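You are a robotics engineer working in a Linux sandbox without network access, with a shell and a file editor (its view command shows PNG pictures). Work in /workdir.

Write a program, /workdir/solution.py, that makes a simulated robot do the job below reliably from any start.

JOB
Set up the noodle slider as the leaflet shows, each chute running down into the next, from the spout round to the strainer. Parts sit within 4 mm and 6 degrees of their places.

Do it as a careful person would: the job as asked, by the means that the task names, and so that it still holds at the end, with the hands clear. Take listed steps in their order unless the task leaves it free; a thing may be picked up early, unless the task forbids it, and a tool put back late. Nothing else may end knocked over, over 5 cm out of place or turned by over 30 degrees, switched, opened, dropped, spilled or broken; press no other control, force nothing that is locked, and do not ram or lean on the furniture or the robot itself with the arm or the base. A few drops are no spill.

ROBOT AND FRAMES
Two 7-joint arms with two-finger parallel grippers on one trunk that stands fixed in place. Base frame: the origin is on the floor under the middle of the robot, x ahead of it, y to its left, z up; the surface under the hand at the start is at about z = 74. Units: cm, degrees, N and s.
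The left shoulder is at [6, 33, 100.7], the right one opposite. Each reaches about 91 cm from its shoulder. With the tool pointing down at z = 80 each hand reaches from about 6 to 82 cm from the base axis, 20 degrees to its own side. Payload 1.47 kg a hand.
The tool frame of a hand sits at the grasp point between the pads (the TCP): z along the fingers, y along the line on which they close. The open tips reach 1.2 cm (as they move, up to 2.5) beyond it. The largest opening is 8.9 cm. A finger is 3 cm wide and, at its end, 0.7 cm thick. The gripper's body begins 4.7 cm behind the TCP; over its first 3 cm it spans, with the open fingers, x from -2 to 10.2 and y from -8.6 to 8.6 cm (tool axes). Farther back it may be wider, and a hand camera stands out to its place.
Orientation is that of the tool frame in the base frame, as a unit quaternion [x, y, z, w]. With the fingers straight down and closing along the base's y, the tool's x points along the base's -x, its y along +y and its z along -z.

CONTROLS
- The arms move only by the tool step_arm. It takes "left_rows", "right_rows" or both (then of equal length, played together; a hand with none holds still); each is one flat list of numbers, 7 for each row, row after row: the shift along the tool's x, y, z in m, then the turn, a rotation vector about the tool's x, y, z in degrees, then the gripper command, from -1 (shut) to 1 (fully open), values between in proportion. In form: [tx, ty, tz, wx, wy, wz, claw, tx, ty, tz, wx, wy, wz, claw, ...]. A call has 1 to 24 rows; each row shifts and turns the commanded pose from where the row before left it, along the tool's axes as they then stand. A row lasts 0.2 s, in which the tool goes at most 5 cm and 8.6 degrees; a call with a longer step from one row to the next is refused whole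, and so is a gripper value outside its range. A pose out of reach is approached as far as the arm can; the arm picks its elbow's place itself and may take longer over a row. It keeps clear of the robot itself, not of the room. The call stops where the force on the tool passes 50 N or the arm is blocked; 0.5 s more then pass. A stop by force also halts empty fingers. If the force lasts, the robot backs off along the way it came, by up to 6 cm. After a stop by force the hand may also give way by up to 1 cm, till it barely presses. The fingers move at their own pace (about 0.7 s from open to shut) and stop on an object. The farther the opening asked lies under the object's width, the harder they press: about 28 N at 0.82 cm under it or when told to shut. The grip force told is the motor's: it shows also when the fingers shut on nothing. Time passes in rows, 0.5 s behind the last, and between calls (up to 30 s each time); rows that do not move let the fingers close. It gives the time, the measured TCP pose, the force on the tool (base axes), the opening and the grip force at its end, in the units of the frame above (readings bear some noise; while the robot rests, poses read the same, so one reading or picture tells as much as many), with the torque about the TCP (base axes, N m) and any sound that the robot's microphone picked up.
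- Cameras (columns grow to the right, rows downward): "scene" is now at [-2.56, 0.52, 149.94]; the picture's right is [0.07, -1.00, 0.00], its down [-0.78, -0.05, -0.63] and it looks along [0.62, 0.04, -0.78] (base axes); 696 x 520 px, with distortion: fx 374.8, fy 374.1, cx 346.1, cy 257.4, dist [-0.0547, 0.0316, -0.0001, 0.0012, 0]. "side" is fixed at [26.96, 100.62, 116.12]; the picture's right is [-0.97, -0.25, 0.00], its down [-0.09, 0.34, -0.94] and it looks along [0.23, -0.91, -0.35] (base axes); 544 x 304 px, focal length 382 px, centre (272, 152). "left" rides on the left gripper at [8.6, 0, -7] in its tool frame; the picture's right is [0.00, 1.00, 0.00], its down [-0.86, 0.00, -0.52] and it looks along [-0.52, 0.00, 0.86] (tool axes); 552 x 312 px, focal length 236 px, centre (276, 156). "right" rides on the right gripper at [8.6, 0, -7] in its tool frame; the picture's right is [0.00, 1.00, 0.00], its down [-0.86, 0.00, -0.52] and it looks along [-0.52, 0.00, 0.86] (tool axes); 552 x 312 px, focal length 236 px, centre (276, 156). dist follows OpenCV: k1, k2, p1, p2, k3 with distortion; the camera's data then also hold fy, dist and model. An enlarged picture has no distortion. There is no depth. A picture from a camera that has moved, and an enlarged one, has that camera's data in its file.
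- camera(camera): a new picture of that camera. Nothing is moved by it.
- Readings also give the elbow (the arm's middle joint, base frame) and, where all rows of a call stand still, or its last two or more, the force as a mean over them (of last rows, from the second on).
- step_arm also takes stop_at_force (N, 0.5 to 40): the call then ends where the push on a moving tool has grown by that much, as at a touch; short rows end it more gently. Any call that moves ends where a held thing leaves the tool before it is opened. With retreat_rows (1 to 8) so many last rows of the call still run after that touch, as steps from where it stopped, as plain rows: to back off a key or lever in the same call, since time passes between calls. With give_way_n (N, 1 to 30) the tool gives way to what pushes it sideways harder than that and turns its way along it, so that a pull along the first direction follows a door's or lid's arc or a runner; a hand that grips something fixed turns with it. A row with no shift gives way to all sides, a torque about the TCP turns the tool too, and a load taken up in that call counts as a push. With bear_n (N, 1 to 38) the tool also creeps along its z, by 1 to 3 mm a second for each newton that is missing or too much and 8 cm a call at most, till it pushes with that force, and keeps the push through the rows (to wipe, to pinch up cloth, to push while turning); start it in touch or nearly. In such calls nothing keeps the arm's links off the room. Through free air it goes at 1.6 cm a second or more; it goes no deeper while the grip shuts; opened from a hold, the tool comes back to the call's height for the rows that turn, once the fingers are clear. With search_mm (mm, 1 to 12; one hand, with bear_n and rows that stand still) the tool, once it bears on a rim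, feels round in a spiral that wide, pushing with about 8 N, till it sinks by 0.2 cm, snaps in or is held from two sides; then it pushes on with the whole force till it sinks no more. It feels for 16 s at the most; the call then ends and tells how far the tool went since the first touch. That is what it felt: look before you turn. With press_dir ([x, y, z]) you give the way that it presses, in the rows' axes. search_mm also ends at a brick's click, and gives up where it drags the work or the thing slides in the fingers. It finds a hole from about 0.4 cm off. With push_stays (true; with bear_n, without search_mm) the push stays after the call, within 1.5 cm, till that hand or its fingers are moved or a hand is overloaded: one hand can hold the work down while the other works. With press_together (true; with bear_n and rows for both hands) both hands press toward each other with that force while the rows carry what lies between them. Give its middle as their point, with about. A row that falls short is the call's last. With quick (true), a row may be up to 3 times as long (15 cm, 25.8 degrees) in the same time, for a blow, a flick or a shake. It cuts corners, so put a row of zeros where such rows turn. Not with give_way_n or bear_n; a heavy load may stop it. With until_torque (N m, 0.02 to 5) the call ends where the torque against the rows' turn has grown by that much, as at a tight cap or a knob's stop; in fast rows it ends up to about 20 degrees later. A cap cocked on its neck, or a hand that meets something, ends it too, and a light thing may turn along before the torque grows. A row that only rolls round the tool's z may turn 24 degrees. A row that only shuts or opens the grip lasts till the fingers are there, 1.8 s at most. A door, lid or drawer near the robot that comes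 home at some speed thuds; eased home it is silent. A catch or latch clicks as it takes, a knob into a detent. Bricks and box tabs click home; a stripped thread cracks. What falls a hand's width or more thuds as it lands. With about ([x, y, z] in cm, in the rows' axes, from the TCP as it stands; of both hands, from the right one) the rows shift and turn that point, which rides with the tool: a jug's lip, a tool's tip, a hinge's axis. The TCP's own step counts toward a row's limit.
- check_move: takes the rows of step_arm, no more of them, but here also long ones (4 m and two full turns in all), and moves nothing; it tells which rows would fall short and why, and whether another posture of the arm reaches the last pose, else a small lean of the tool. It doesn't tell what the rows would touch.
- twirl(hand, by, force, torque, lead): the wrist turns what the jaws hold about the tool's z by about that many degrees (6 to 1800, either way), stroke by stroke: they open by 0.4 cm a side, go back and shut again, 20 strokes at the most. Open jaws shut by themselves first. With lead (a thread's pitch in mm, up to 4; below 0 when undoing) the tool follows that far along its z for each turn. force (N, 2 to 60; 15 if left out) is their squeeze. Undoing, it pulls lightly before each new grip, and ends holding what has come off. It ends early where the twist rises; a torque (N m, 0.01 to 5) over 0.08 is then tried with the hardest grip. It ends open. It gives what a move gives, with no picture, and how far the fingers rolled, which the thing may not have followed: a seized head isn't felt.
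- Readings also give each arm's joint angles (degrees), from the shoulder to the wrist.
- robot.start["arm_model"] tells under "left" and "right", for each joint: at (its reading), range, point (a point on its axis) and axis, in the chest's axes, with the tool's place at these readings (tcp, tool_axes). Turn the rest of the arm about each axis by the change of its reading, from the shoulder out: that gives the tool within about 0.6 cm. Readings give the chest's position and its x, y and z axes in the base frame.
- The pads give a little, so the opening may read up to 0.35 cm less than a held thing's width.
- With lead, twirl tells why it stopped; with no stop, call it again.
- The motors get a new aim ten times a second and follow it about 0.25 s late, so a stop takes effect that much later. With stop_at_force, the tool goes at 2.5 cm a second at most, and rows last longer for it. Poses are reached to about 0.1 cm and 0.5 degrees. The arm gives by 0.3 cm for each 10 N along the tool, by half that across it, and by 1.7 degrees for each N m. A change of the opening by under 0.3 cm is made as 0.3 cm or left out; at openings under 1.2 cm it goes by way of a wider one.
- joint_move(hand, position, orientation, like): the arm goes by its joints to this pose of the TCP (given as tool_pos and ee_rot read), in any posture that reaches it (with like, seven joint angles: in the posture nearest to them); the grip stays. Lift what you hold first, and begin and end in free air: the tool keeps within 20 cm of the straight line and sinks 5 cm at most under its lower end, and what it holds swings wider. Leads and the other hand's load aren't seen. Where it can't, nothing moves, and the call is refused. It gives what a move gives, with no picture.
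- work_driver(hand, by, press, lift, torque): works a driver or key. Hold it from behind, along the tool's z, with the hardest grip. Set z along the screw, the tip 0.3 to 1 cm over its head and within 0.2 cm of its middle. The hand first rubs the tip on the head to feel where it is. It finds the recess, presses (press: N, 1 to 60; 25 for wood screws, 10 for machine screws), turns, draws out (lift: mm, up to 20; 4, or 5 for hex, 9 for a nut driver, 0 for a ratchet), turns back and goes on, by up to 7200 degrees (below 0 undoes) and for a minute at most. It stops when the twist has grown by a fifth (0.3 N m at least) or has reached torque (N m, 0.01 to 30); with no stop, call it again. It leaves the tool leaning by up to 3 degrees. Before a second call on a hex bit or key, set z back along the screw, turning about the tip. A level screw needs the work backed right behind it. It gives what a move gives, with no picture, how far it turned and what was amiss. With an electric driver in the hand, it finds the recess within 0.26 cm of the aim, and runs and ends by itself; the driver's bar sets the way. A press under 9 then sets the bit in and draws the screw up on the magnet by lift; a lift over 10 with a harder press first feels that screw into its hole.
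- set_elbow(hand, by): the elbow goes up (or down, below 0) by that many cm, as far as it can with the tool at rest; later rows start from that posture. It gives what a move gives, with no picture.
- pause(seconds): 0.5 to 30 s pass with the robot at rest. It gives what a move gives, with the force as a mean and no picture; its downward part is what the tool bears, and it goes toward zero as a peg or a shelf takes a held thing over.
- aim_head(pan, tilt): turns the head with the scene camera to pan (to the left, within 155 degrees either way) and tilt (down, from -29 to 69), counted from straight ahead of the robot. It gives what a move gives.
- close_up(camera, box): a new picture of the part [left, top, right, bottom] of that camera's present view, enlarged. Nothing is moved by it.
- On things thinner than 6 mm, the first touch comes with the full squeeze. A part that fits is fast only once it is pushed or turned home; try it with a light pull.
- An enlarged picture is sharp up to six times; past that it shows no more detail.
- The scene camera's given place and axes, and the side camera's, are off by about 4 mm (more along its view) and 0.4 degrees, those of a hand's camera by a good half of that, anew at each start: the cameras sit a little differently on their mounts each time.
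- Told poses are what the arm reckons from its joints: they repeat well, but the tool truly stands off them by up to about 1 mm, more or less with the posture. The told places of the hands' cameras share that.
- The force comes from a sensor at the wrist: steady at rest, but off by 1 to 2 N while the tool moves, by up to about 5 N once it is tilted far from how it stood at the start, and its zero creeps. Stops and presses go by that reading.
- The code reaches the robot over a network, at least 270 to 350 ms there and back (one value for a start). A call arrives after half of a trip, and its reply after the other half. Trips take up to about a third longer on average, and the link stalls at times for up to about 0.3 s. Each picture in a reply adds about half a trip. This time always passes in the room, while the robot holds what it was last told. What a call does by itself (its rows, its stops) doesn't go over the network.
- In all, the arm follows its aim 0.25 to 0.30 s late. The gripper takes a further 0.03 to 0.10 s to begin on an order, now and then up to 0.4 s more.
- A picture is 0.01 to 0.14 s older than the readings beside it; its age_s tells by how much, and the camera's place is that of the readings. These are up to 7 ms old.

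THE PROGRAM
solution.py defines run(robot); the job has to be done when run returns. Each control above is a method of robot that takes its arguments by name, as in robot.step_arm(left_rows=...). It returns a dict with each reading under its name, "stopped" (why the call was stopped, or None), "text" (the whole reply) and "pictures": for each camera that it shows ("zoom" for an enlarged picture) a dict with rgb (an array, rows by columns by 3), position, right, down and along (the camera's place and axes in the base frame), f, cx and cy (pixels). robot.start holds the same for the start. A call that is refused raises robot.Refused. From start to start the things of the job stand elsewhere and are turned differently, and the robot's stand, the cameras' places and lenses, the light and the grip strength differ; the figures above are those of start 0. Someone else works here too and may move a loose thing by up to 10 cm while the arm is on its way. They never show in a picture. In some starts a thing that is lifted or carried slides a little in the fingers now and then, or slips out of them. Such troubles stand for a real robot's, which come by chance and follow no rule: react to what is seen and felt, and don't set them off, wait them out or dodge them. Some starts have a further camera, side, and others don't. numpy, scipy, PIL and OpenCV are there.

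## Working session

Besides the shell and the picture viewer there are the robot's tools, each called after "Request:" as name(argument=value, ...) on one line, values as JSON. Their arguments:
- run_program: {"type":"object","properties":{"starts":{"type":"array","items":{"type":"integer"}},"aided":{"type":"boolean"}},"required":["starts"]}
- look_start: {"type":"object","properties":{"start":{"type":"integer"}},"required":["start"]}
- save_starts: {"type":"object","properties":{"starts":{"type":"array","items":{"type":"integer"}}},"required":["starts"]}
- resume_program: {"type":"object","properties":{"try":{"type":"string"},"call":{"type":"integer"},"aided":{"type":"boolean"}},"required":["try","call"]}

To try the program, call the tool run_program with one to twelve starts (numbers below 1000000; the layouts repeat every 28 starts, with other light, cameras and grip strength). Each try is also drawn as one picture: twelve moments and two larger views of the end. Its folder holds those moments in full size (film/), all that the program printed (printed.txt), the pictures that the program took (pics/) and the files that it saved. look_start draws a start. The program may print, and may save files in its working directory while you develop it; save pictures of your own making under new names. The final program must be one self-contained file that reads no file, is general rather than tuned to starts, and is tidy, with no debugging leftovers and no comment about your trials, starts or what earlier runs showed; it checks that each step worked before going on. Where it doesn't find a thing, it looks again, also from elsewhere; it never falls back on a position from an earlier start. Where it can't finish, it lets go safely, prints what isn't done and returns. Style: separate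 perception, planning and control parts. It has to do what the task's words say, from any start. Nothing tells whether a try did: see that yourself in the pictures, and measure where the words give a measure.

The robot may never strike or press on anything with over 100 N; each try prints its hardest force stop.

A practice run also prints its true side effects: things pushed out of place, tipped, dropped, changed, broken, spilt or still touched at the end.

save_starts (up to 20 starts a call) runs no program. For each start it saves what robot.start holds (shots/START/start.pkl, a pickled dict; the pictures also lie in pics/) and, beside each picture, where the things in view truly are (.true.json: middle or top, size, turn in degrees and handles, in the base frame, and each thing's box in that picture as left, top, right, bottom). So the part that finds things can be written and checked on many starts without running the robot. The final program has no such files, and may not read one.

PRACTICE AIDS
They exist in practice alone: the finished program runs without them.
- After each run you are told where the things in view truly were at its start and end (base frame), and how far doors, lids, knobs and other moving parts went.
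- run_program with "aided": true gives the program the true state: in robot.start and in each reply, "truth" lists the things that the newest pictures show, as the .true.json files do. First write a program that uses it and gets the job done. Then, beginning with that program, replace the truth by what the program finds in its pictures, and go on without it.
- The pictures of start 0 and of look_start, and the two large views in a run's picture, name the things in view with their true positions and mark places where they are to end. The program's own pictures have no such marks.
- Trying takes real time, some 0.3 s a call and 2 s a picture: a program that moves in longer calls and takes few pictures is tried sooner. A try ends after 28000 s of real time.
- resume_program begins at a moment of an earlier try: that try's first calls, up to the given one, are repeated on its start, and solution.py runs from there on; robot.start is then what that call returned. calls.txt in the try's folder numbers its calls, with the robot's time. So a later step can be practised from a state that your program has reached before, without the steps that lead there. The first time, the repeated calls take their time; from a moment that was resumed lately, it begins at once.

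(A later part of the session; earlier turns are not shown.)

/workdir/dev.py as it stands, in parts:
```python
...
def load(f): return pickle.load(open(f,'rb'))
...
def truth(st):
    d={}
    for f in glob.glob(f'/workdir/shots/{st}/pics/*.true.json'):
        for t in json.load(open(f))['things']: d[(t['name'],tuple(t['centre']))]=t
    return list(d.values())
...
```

```bash
cd /workdir && cat lib0.py lib1.py montage.py; ls shots/0 shots/0/pics; ls runs runs/008_start0
```

```text
import numpy as np, cv2, pickle
from scipy.spatial.transform import Rotation as Rot, Slerp

def pose(r,h):
    return np.array(r[h+'_tool_pos'],float), Rot.from_quat(r[h+'_ee_rot']).as_matrix()
def down(yaw=0):
    return Rot.from_euler('z',yaw,degrees=True).as_matrix()@np.diag([-1.,1,-1])
def rows_to(p0,R0,p1,R1,g,step=4.5,ang=8):
    rv=Rot.from_matrix(R0.T@R1).as_rotvec()
    n=max(1,int(np.ceil(max(np.linalg.norm(p1-p0)/step,np.degrees(np.linalg.norm(rv))/ang))))
    out=[];R=R0
    for i in range(n):
        out.append([*(R.T@(p1-p0)/n/100),*np.degrees(rv/n),g]); R=R@Rot.from_rotvec(rv/n).as_matrix()
    return out
class B:
    def __init__(s,robot): s.robot=robot; s.r=robot.start; s.n=0
    def go(s,h,p,R,g=1,**kw):
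        rows=rows_to(*pose(s.r,h),np.array(p,float),R,g)
        for i in range(0,len(rows),24):
            s.r=s.robot.step_arm(**{h+'_rows':[float(x) for r in rows[i:i+24] for x in r]},**kw)
        print(h,p,s.r[h+'_tool_pos'],s.r['stopped'],list(s.r['pictures']))
        return s.r
    def save(s,name,pic):
        pickle.dump(pic,open(name+'.pkl','wb')); cv2.imwrite(name+'.png',pic['rgb'][:,:,::-1])
def proj(pic,P):
    d=np.asarray(P,float)-pic['position']
    return np.stack([pic['cx']+pic['f']*(d@pic['right'])/(d@pic['along']),pic['cy']+pic['f']*(d@pic['down'])/(d@pic['along'])],-1)
CAMP=np.array([8.6,0,-7]); CAMA=np.array([-0.5174,0,0.8557])
def look_pose(target,dist,yaw,pitch):
    """tool pose whose camera looks at target; pitch = camera angle from straight down (towards yaw direction)"""
    R=Rot.from_euler('z',yaw,degrees=True).as_matrix()@Rot.from_euler('y',-(pitch-31.16),degrees=True).as_matrix()@down()
    cam=np.asarray(target,float)-dist*(R@CAMA)
    return cam-R@CAMP,R
def zoom_at(b,cam,P,size,name,pic=None):
    if pic is None: pic=b.robot.camera(camera=cam)['pictures'][cam]
    u=proj(pic,P); d=(np.asarray(P)-pic['position'])@pic['along']; h=size/2*pic['f']/d
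    H,W=pic['rgb'].shape[:2]; w=h*W/H
    box=[max(0,u[0]-w),max(0,u[1]-h),min(W,u[0]+w),min(H,u[1]+h)]
    z=b.robot.close_up(camera=cam,box=[int(x) for x in box])['pictures']['zoom']; b.save(name,z); return pic
import numpy as np, cv2, pickle
from scipy.spatial.transform import Rotation as Rot
from lib0 import *
def rot(axis,deg): return Rot.from_rotvec(np.radians(deg)*np.asarray(axis,float)).as_matrix()
EX,EY,EZ=np.eye(3)
SH={'left':np.array([6,33,100.7]),'right':np.array([6,-33,100.7])}
def ik(h,p,R):
    z=R[:,2]; F=p-24.68*z-SH[h]; a=F*[1,1,0]; a=a/np.linalg.norm(a)
    L1,L2=np.hypot(5.25,29.3),np.hypot(7.75,34.25); o1,o2=np.arctan2(5.25,29.3),np.arctan2(-7.75,34.25)
    for _ in range(12):
        u=(a@z)*z-a; u/=np.linalg.norm(u); W=F+7.6*u
        r=np.hypot(*W[:2]); d=np.linalg.norm(W); az=np.arctan2(W[1],W[0])
        bend=np.arccos(np.clip((d*d-L1*L1-L2*L2)/(2*L1*L2),-1,1))
        t1=np.arctan2(r,W[2])-np.arctan2(L2*np.sin(bend),L1+L2*np.cos(bend))
        q2=t1-o1; q24=t1+bend-o2
        a=np.array([np.sin(q24)*np.cos(az),np.sin(q24)*np.sin(az),np.cos(q24)])
    M=(rot(EZ,np.degrees(az))@rot(EY,np.degrees(q24))).T@R@np.diag([-1,-1,1])
    q5=np.arctan2(M[1,2],M[0,2]); q6=np.arccos(M[2,2]); q7=np.arctan2(M[2,1],-M[2,0])
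    s=-1 if h=='left' else 1
    return np.degrees([s*az,q2,0,q24-q2,s*q5,q6,s*q7]),L1+L2-d
class B1(B):
    def jump(s,h,p,R):
        q,m=ik(h,np.array(p,float),R)
        s.r=s.robot.joint_move(hand=h,position=[float(x) for x in p],orientation=[float(x) for x in Rot.from_matrix(R).as_quat()],like=[float(x) for x in q])
        s.rep(h,p,R,'J')
    def rep(s,h,p,R,t):
        print(t,h,s.r['clock'],np.round(np.array(s.r[h+'_tool_pos'])-p,2),np.round(ik(h,np.array(p,float),R)[0]).astype(int),np.round(s.r[h+'_joint angles']).astype(int),s.r['stopped'])
    def go(s,h,p,R,g=1,**kw):
        rows=rows_to(*pose(s.r,h),np.array(p,float),R,g)
        for i in range(0,len(rows),24):
            s.r=s.robot.step_arm(**{h+'_rows':[float(x) for r in rows[i:i+24] for x in r]},**kw)
        s.rep(h,p,R,'S')
import sys, cv2, numpy as np
def montage(ims, cols, scale=1):
    ims=[cv2.resize(i,None,fx=scale,fy=scale,interpolation=cv2.INTER_AREA if scale<1 else cv2.INTER_CUBIC) if scale!=1 else i for i in ims]
    h=max(i.shape[0] for i in ims); w=max(i.shape[1] for i in ims)
    rows=(len(ims)+cols-1)//cols
    M=np.zeros((rows*h,cols*w,3),np.uint8)
    for k,i in enumerate(ims):
        M[(k//cols)*h:(k//cols)*h+i.shape[0],(k%cols)*w:(k%cols)*w+i.shape[1]]=i
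    return M
if __name__=='__main__':
    out=sys.argv[1]; cols=int(sys.argv[2]); sc=float(sys.argv[3])
    ims=[]
    for f in sys.argv[4:]:
        i=cv2.imread(f); cv2.putText(i,f[-28:],(4,14),0,0.45,(0,255,255),1); ims.append(i)
    cv2.imwrite(out,montage(ims,cols,sc))
shots/0:
pics
start.pkl

shots/0/pics:
000_left.json
000_left.png
000_left.true.json
000_right.json
000_right.png
000_right.true.json
000_scene.json
000_scene.png
000_scene.true.json
000_side.json
000_side.png
000_side.true.json
runs:
002_start0
003_start0
004_start0
005_start0
006_start0
007_start0
008_start0

runs/008_start0:
box0.pkl
box0.png
cal0.pkl
cal0.png
cal1.pkl
cal1.png
cal2.pkl
cal2.png
cal3.pkl
cal3.png
calls.txt
calz0.pkl
calz0.png
calz1.pkl
calz1.png
calz2.pkl
calz2.png
calz3.pkl
calz3.png
cup0.pkl
cup0.png
cup1.pkl
cup1.png
cup2.pkl
cup2.png
film
film.png
hand0.pkl
hand0.png
hand0_own.pkl
hand1.pkl
hand1.png
hand1_own.pkl
hand2.pkl
hand2.png
hand2_own.pkl
hand3.pkl
hand3.png
hand3_own.pkl
leaf0.pkl
leaf0.png
pics
printed.txt
pump0.pkl
pump0.png
pump1.pkl
pump1.png
pump2.pkl
pump2.png
scene_full.pkl
scene_full.png
solution.py
str0.pkl
str0.png
str1.pkl
str1.png
str2.pkl
str2.png
```

View /workdir/start0/pics/000_scene.png

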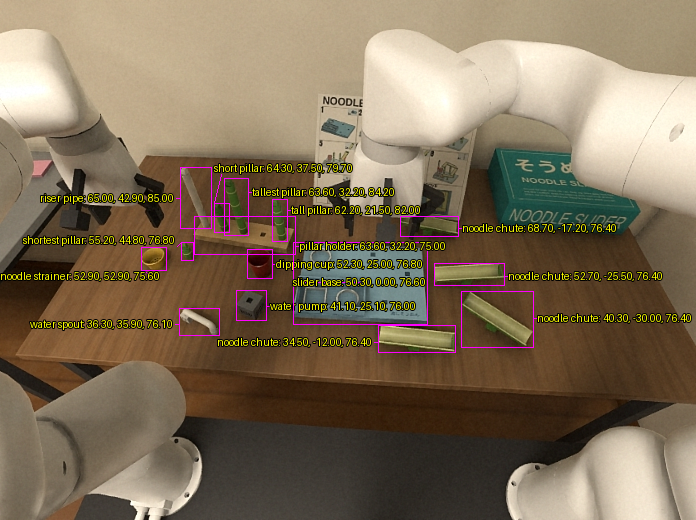

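```bash
cd /workdir && cat solution.py; cat runs/008_start0/calls.txt | head -20; python -c "
from dev import *
for t in truth(0): print({k:v for k,v in t.items() if k!='box'})
s=load('shots/0/start.pkl'); print({k:(v if k not in('pictures','text','arm_model') else '...') for k,v in s.items()})
print({k:(v if k!='rgb' else v.shape) for k,v in s['pictures']['scene'].items()})
"
```

```text
import numpy as np, cv2, pickle
from scipy.spatial.transform import Rotation as Rot, Slerp

def pose(r,h):
    return np.array(r[h+'_tool_pos'],float), Rot.from_quat(r[h+'_ee_rot']).as_matrix()
def down(yaw=0):
    return Rot.from_euler('z',yaw,degrees=True).as_matrix()@np.diag([-1.,1,-1])
def rows_to(p0,R0,p1,R1,g,step=4.5,ang=8):
    rv=Rot.from_matrix(R0.T@R1).as_rotvec()
    n=max(1,int(np.ceil(max(np.linalg.norm(p1-p0)/step,np.degrees(np.linalg.norm(rv))/ang))))
    out=[];R=R0
    for i in range(n):
        out.append([*(R.T@(p1-p0)/n/100),*np.degrees(rv/n),g]); R=R@Rot.from_rotvec(rv/n).as_matrix()
    return out
class B:
    def __init__(s,robot): s.robot=robot; s.r=robot.start; s.n=0
    def go(s,h,p,R,g=1,**kw):
        rows=rows_to(*pose(s.r,h),np.array(p,float),R,g)
        for i in range(0,len(rows),24):
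            s.r=s.robot.step_arm(**{h+'_rows':[float(x) for r in rows[i:i+24] for x in r]},**kw)
        print(h,p,s.r[h+'_tool_pos'],s.r['stopped'],list(s.r['pictures']))
        return s.r
    def save(s,name,pic):
        pickle.dump(pic,open(name+'.pkl','wb')); cv2.imwrite(name+'.png',pic['rgb'][:,:,::-1])
def proj(pic,P):
    d=np.asarray(P,float)-pic['position']
    return np.stack([pic['cx']+pic['f']*(d@pic['right'])/(d@pic['along']),pic['cy']+pic['f']*(d@pic['down'])/(d@pic['along'])],-1)
CAMP=np.array([8.6,0,-7]); CAMA=np.array([-0.5174,0,0.8557])
def look_pose(target,dist,yaw,pitch):
    """tool pose whose camera looks at target; pitch = camera angle from straight down (towards yaw direction)"""
    R=Rot.from_euler('z',yaw,degrees=True).as_matrix()@Rot.from_euler('y',-(pitch-31.16),degrees=True).as_matrix()@down()
    cam=np.asarray(target,float)-dist*(R@CAMA)
    return cam-R@CAMP,R
def zoom_at(b,cam,P,size,name,pic=None):
    if pic is None: pic=b.robot.camera(camera=cam)['pictures'][cam]
    u=proj(pic,P); d=(np.asarray(P)-pic['position'])@pic['along']; h=size/2*pic['f']/d
    H,W=pic['rgb'].shape[:2]; w=h*W/H
    box=[max(0,u[0]-w),max(0,u[1]-h),min(W,u[0]+w),min(H,u[1]+h)]
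    z=b.robot.close_up(camera=cam,box=[int(x) for x in box])['pictures']['zoom']; b.save(name,z); return pic
import numpy as np, cv2, pickle
from scipy.spatial.transform import Rotation as Rot
def rot(axis,deg): return Rot.from_rotvec(np.radians(deg)*np.asarray(axis,float)).as_matrix()
EX,EY,EZ=np.eye(3)
SH={'left':np.array([6,33,100.7]),'right':np.array([6,-33,100.7])}
def ik(h,p,R):
    z=R[:,2]; F=p-24.68*z-SH[h]; a=F*[1,1,0]; a=a/np.linalg.norm(a)
    L1,L2=np.hypot(5.25,29.3),np.hypot(7.75,34.25); o1,o2=np.arctan2(5.25,29.3),np.arctan2(-7.75,34.25)
    for _ in range(12):
        u=(a@z)*z-a; u/=np.linalg.norm(u); W=F+7.6*u
        r=np.hypot(*W[:2]); d=np.linalg.norm(W); az=np.arctan2(W[1],W[0])
        bend=np.arccos(np.clip((d*d-L1*L1-L2*L2)/(2*L1*L2),-1,1))
        t1=np.arctan2(r,W[2])-np.arctan2(L2*np.sin(bend),L1+L2*np.cos(bend))
        q2=t1-o1; q24=t1+bend-o2
        a=np.array([np.sin(q24)*np.cos(az),np.sin(q24)*np.sin(az),np.cos(q24)])
    M=(rot(EZ,np.degrees(az))@rot(EY,np.degrees(q24))).T@R@np.diag([-1,-1,1])
    q5=np.arctan2(M[1,2],M[0,2]); q6=np.arccos(M[2,2]); q7=np.arctan2(M[2,1],-M[2,0])
    s=-1 if h=='left' else 1
    return np.degrees([s*az,q2,0,q24-q2,s*q5,q6,s*q7]),L1+L2-d
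class B1(B):
    def jump(s,h,p,R):
        q,m=ik(h,np.array(p,float),R)
        s.r=s.robot.joint_move(hand=h,position=[float(x) for x in p],orientation=[float(x) for x in Rot.from_matrix(R).as_quat()],like=[float(x) for x in q])
        s.rep(h,p,R,'J')
    def rep(s,h,p,R,t):
        print(t,h,s.r['clock'],np.round(np.array(s.r[h+'_tool_pos'])-p,2),np.round(ik(h,np.array(p,float),R)[0]).astype(int),np.round(s.r[h+'_joint angles']).astype(int),s.r['stopped'])
    def go(s,h,p,R,g=1,**kw):
        rows=rows_to(*pose(s.r,h),np.array(p,float),R,g)
        for i in range(0,len(rows),24):
            s.r=s.robot.step_arm(**{h+'_rows':[float(x) for r in rows[i:i+24] for x in r]},**kw)
        s.rep(h,p,R,'S')
def run(robot):
    b=B1(robot)
    def z(c,box,name): b.save(name,robot.close_up(camera=c,box=box)['pictures']['zoom'])
    b.jump('left',[30,58,112],down(180)); b.jump('right',[30,-58,112],down(180))
    z('scene',[0,0,696,520],'scene_full')
    # hand seen by the other hand
    b.jump('right',[48,-16,104],down(180)); 
    b.jump('left',*look_pose([48,-16,117],45,-90,90))
    for k,(yaw,g) in enumerate([(180,1),(270,1),(270,-0.5),(90,-0.5)]):
        if k==3: b.go('right',[48,-16,104],down(180),g)
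        b.go('right',[48,-16,104],down(yaw),g); b.r=robot.pause(seconds=.5)
        z('left',[0,0,552,312],f'hand{k}'); pickle.dump(robot.camera(camera='right')['pictures']['right'],open(f'hand{k}_own.pkl','wb'))
    b.jump('left',[30,58,112],down(180))
    b.jump('right',*look_pose([80,-48,80],50,-20,45)); z('right',[0,0,552,312],'box0')
    b.jump('right',*look_pose([82,-8,86],55,60,60)); z('right',[0,0,552,312],'leaf0')
    for k,yaw in enumerate([180,120,250,300]):
        R=down(yaw); b.jump('right',np.array([50.3,0,76])+[0,0,24]-R@[-5,0,0],R); b.r=robot.pause(seconds=.5); z('right',[0,0,552,312],f'cal{k}'); z('right',[138,40,414,196],f'calz{k}')
    b.jump('right',[30,-58,112],down(180))
    for name,T in (('cup',[52.3,25,77]),('str',[52.9,52.9,75.6]),('pump',[41.1,25.1,76])):
        for k,(yaw,pitch,d) in enumerate([(180,0,33),(25,58,32),(160,35,42) if name=='pump' else (-50 if name=='str' else 80,45,36)]):
            b.jump('left',*look_pose(T,d,yaw,pitch)); b.r=robot.pause(seconds=.5); zoom_at(b,'left',T,8.5,f'{name}{k}')
1 4.9 s joint_move
2 8.3 s joint_move
3 8.6 s close_up
4 11.1 s joint_move
5 14.6 s joint_move
6 15.6 s step_arm
7 16.9 s pause
8 17.1 s close_up
9 17.6 s camera
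10 21.0 s step_arm
11 22.3 s pause
12 22.6 s close_up
13 23.0 s camera
14 24.7 s step_arm
15 26.0 s pause
16 26.3 s close_up
17 26.8 s camera
18 30.1 s step_arm
19 33.4 s step_arm
20 34.7 s pause
{'name': 'shortest pillar', 'centre': [55.2, 44.8, 76.8], 'size': [2.2, 2.2, 5.6], 'yaw': -165.0, 'tilt': 0, 'foot_top_z': [74.0, 79.6]}
{'name': 'noodle chute', 'centre': [34.5, -12.0, 76.4], 'size': [15.4, 4.2, 4.8], 'yaw': 83.0, 'tilt': 0, 'foot_top_z': [74.0, 78.8]}
{'name': 'short pillar', 'centre': [64.3, 37.5, 79.7], 'size': [2.2, 2.2, 10.1], 'yaw': -98.0, 'tilt': 0, 'foot_top_z': [74.7, 84.8]}
{'name': 'noodle chute', 'centre': [40.3, -30.0, 76.4], 'size': [15.4, 4.2, 4.8], 'yaw': -123.0, 'tilt': 0, 'foot_top_z': [74.0, 78.8]}
{'name': 'tall pillar', 'centre': [62.2, 21.5, 82.0], 'size': [2.2, 2.2, 14.6], 'yaw': -98.0, 'tilt': 0, 'foot_top_z': [74.7, 89.3]}
{'name': 'noodle chute', 'centre': [52.7, -25.5, 76.4], 'size': [15.4, 4.2, 4.8], 'yaw': 93.0, 'tilt': 0, 'foot_top_z': [74.0, 78.8]}
{'name': 'tallest pillar', 'centre': [63.6, 32.2, 84.2], 'size': [2.2, 2.2, 19.1], 'yaw': -98.0, 'tilt': 0, 'foot_top_z': [74.7, 93.8]}
{'name': 'noodle chute', 'centre': [68.7, -17.2, 76.4], 'size': [15.4, 4.2, 4.8], 'yaw': -95.0, 'tilt': 0, 'foot_top_z': [74.0, 78.8]}
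{'name': 'water pump', 'centre': [41.1, 25.1, 76.0], 'size': [4.4, 4.4, 4.0], 'yaw': -110.0, 'tilt': 0, 'foot_top_z': [74.0, 78.0]}
{'name': 'noodle strainer', 'centre': [52.9, 52.9, 75.6], 'size': [5.6, 5.3, 3.2], 'yaw': -105.0, 'tilt': 0, 'foot_top_z': [74.0, 77.2]}
{'name': 'dipping cup', 'centre': [52.3, 25.0, 76.8], 'size': [5.6, 5.3, 5.5], 'yaw': 96.0, 'tilt': 0, 'foot_top_z': [74.0, 79.5]}
{'name': 'riser pipe', 'centre': [65.0, 42.9, 85.0], 'size': [1.9, 1.9, 20.6], 'yaw': -98.0, 'tilt': 0, 'foot_top_z': [74.7, 95.3]}
{'name': 'water spout', 'centre': [36.3, 35.9, 76.1], 'size': [9.6, 2.2, 4.1], 'yaw': -113.0, 'tilt': 0, 'foot_top_z': [74.0, 78.1]}
{'name': 'slider base', 'centre': [50.3, 0.0, 76.6], 'size': [30.0, 21.3, 5.2], 'yaw': -90.0, 'tilt': 0, 'foot_top_z': [74.0, 79.2]}
{'name': 'pillar holder', 'centre': [63.6, 32.2, 75.0], 'size': [26.0, 7.2, 2.0], 'yaw': -98.0, 'tilt': 0, 'foot_top_z': [74.0, 76.0]}
{'stopped': None, 'text': '...', 'clock': 0.0, 'left_tool_pos': [40.05, 40.41, 104.98], 'left_ee_rot': [0.0, 1.0, 0.0, 0.0], 'left_contact_force': [0.0, 0.0, 0.0], 'left_moment': [0.0, 0.0, 0.0], 'left_grip_width': 8.88, 'left_grasp_force': 0.0, 'left_joint angles': [-40.6, -28.0, 22.5, 127.5, 10.5, 78.8, 157.4], 'left_elbow': [0.12, 25.29, 128.8], 'right_tool_pos': [39.08, -2.48, 106.25], 'right_ee_rot': [-0.001, 1.0, 0.0, 0.0], 'right_contact_force': [0.0, 0.0, 0.0], 'right_moment': [0.0, 0.0, 0.0], 'right_grip_width': 8.88, 'right_grasp_force': 0.0, 'right_joint angles': [80.0, -7.1, -35.0, 107.5, -4.1, 78.3, -134.0], 'right_elbow': [9.11, -32.9, 130.3], 'chest position': [-0.0, -0.01, 100.72], 'chest axes': [[1.0, 0.0, 0.0], [0.0, 1.0, 0.0], [0.0, 0.0, 1.0]], 'head pan, tilt': [3.9, 51.3], 'pictures': '...', 'arm_model': '...'}
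{'position': array([ -2.56,   0.52, 149.94]), 'right': array([ 0.07, -1.  ,  0.  ]), 'down': array([-0.78, -0.05, -0.63]), 'along': array([ 0.62,  0.04, -0.78]), 'f': 374.8, 'cx': 346.1, 'cy': 257.4, 'fy': 374.1, 'dist': array([-0.05,  0.03, -0.  ,  0.  ,  0.  ]), 'model': 'radial', 'age_s': 0.034, 'rgb': (520, 696, 3)}
```

View /workdir/runs/008_start0/leaf0.png

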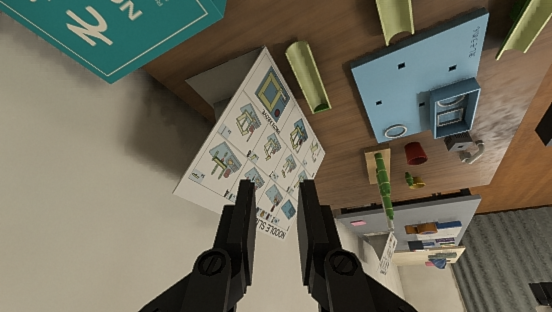

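```bash
cd /workdir && python -c "
from dev import *
ab={'shortest pillar':'p0','short pillar':'p1','tall pillar':'p2','tallest pillar':'p3','noodle chute':'ch','water pump':'pu','noodle strainer':'st','dipping cup':'cu','riser pipe':'ri','water spout':'sp','slider base':'B','pillar holder':'H'}
for s in range(14):
    T=sorted(truth(s),key=lambda t:ab.get(t['name'],t['name']))
    st=load(f'shots/{s}/start.pkl')
    print(s,' '.join('%s(%.0f,%.0f,%d)'%(ab.get(t['name'],t['name']),t['centre'][0],t['centre'][1],t['yaw']) for t in T if ab.get(t['name']) not in('p1','p2','p3','ri')),'| L',np.round(st['left_tool_pos']),'R',np.round(st['right_tool_pos']),list(st['pictures']),st['head pan, tilt'],round(st['pictures']['scene']['f']),np.round(st['pictures']['scene']['position']))
"; ls -la runs/007_start0/*.pkl | awk '{print $9}' | xargs -n1 basename | tr '\n' ' '; ls runs/003_start0/*.pkl | xargs -n1 basename | tr '\n' ' '
```

```text
0 B(50,0,-90) H(64,32,-98) ch(34,-12,83) ch(40,-30,-123) ch(53,-26,93) ch(69,-17,-95) cu(52,25,96) p0(55,45,-165) pu(41,25,-110) sp(36,36,-113) st(53,53,-105) | L [ 40.  40. 105.] R [ 39.  -2. 106.] ['scene', 'right', 'left', 'side'] [3.9, 51.3] 375 [ -3.   1. 150.]
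1 B(45,-10,-90) H(54,22,-93) ch(26,-36,91) ch(36,-41,-93) ch(50,-41,-83) ch(66,-36,105) cu(29,-8,40) p0(71,27,72) pu(49,42,174) slider leaflet(71,-0,-92) sp(35,22,106) st(43,19,-64) | L [ 39.  24. 108.] R [ 38. -11. 107.] ['scene', 'right', 'left', 'side'] [-5.4, 56.2] 368 [ -3.  -1. 149.]
2 B(50,0,-90) H(60,32,-90) ch(33,1,-99) ch(36,-35,60) ch(54,-27,-92) ch(65,-38,84) cu(77,42,-23) p0(48,39,115) pu(72,32,-8) slider leaflet(79,2,-101) sp(33,14,23) st(44,25,-66) | L [ 49.  44. 104.] R [ 52.  -7. 104.] ['scene', 'right', 'left', 'side'] [-3.4, 56.9] 274 [ -3.  -0. 149.]
3 B(45,-5,-90) H(56,29,-102) ch(28,-12,108) ch(38,-31,-99) ch(54,-31,69) ch(60,-3,-88) cu(34,32,171) p0(27,18,-3) pu(44,31,113) slider leaflet(79,-0,-91) sp(39,45,-25) st(26,11,-152) | L [ 35.  30. 110.] R [ 46.  -6. 101.] ['scene', 'right', 'left', 'side'] [8.2, 56.3] 277 [ -3.   1. 149.]
4 B(45,5,-90) H(58,37,-91) ch(34,-17,18) ch(39,-30,-101) ch(46,-24,88) ch(58,-23,-118) cu(48,47,-20) p0(62,16,48) pu(43,30,-150) slider leaflet(77,8,-93) sp(25,22,-96) st(33,53,-179) | L [ 36.  43. 109.] R [ 46.   0. 110.] ['scene', 'right', 'left', 'side'] [6.4, 55.1] 273 [ -3.   1. 149.]
5 B(50,0,-90) H(65,34,-82) ch(37,-30,90) ch(44,-27,-93) ch(51,-26,89) ch(62,-32,-107) cu(48,40,-81) p0(48,30,24) pu(30,8,35) slider leaflet(82,-3,-92) sp(34,37,-172) st(49,22,-14) | L [ 48.  36. 103.] R [ 49.  -4. 103.] ['scene', 'right', 'left', 'side'] [0.4, 55.0] 292 [ -3.   0. 149.]
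6 B(45,0,-90) H(57,35,-88) ch(29,-35,-77) ch(49,-28,-129) ch(62,-4,-92) ch(60,-30,-96) cu(30,21,-74) p0(36,47,-120) pu(61,11,-4) slider leaflet(77,1,-88) sp(28,3,34) st(29,32,79) | L [ 34.  39. 111.] R [ 46.  -2. 107.] ['scene', 'right', 'left', 'side'] [-0.1, 57.3] 324 [ -3.  -0. 149.]
7 B(45,0,-90) H(53,34,-90) ch(28,-34,85) ch(40,-33,-103) ch(52,-25,-96) ch(57,-41,6) cu(43,42,-72) p0(70,45,82) pu(34,22,-10) slider leaflet(74,-8,-108) sp(28,15,171) st(69,24,-80) | L [ 38.  26. 111.] R [ 39.  -4. 106.] ['scene', 'right', 'left', 'side'] [1.3, 57.9] 335 [ -3.   0. 149.]
8 B(50,5,-90) H(50,37,-99) ch(34,-14,-75) ch(42,-29,-90) ch(51,-25,75) ch(64,-20,-116) cu(38,39,-22) p0(66,-8,-163) pu(67,13,-64) slider leaflet(84,8,-93) sp(34,22,103) st(65,57,-132) | L [ 45.  42. 105.] R [ 50. -10. 104.] ['scene', 'right', 'left', 'side'] [4.8, 55.9] 337 [ -3.   1. 149.]
9 B(55,0,-90) H(62,35,-87) ch(36,-28,84) ch(47,-26,-100) ch(55,-31,93) ch(71,-32,71) cu(44,27,-172) p0(59,19,160) pu(36,-0,16) sp(39,13,-89) st(41,43,-132) | L [ 41.  40. 108.] R [ 46.  -1. 111.] ['scene', 'right', 'left', 'side'] [2.4, 53.0] 282 [ -3.   0. 150.]
10 B(45,-5,-90) H(55,25,-93) ch(25,-38,86) ch(32,-36,-94) ch(50,-34,95) ch(56,-30,88) cu(46,50,-105) p0(26,26,-56) pu(73,21,81) slider leaflet(79,-9,-91) sp(39,23,-65) st(28,11,-91) | L [ 46.  33. 102.] R [ 45. -12. 104.] ['scene', 'right', 'left', 'side'] [-0.6, 56.2] 319 [ -3.  -0. 149.]
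11 B(55,-10,-90) ch(39,-41,-68) ch(49,-43,-84) ch(58,-36,97) ch(69,-41,89) cu(41,25,105) p0(53,21,84) pu(59,34,-41) sp(49,15,-3) st(71,2,-3) | L [ 35.  17. 111.] R [ 37. -12. 110.] ['scene', 'right', 'left', 'side'] [-6.7, 50.1] 302 [ -2.  -1. 150.]
12 B(55,-10,-90) H(60,20,-97) ch(37,-16,-77) ch(39,-46,-67) ch(56,-41,-70) ch(69,-36,-93) cu(72,27,-167) p0(42,34,-140) pu(35,0,154) sp(61,47,7) st(50,11,77) | L [ 38.  26. 106.] R [ 45. -13. 103.] ['scene', 'right', 'left', 'side'] [-3.9, 53.0] 332 [ -3.  -1. 150.]
13 B(55,-10,-90) H(66,22,-102) ch(38,-32,-76) ch(48,-36,-76) ch(57,-41,88) ch(65,-44,-106) cu(44,37,135) p0(46,12,51) pu(60,40,-38) sp(52,17,112) st(37,-4,94) | L [ 43.  18. 107.] R [ 41. -21. 107.] ['scene', 'right', 'left', 'side'] [-1.2, 50.7] 334 [ -2.  -0. 150.]
chute_0.pkl chute_0_own.pkl chute_1.pkl chute_1_own.pkl chute_2.pkl chute_2_own.pkl chute_inhand.pkl p0_0.pkl p0_0_own.pkl p0_1.pkl p0_1_own.pkl p0_inhand.pkl p1_0.pkl p1_0_own.pkl p1_1.pkl p1_1_own.pkl p1_inhand.pkl spout_0.pkl spout_0_own.pkl spout_1.pkl spout_1_own.pkl spout_2.pkl spout_2_own.pkl spout_inhand.pkl base_obl.pkl base_top.pkl base_top1.pkl base_top2.pkl base_top3.pkl chute_end.pkl chute_side.pkl chute_top.pkl cup_side.pkl cup_top.pkl holder_side.pkl leaf0.pkl leaf1.pkl leaf2.pkl leaf3.pkl p0_side.pkl p0_top.pkl pump_side.pkl pump_top.pkl spout_side.pkl spout_top.pkl str_top.pkl 
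```

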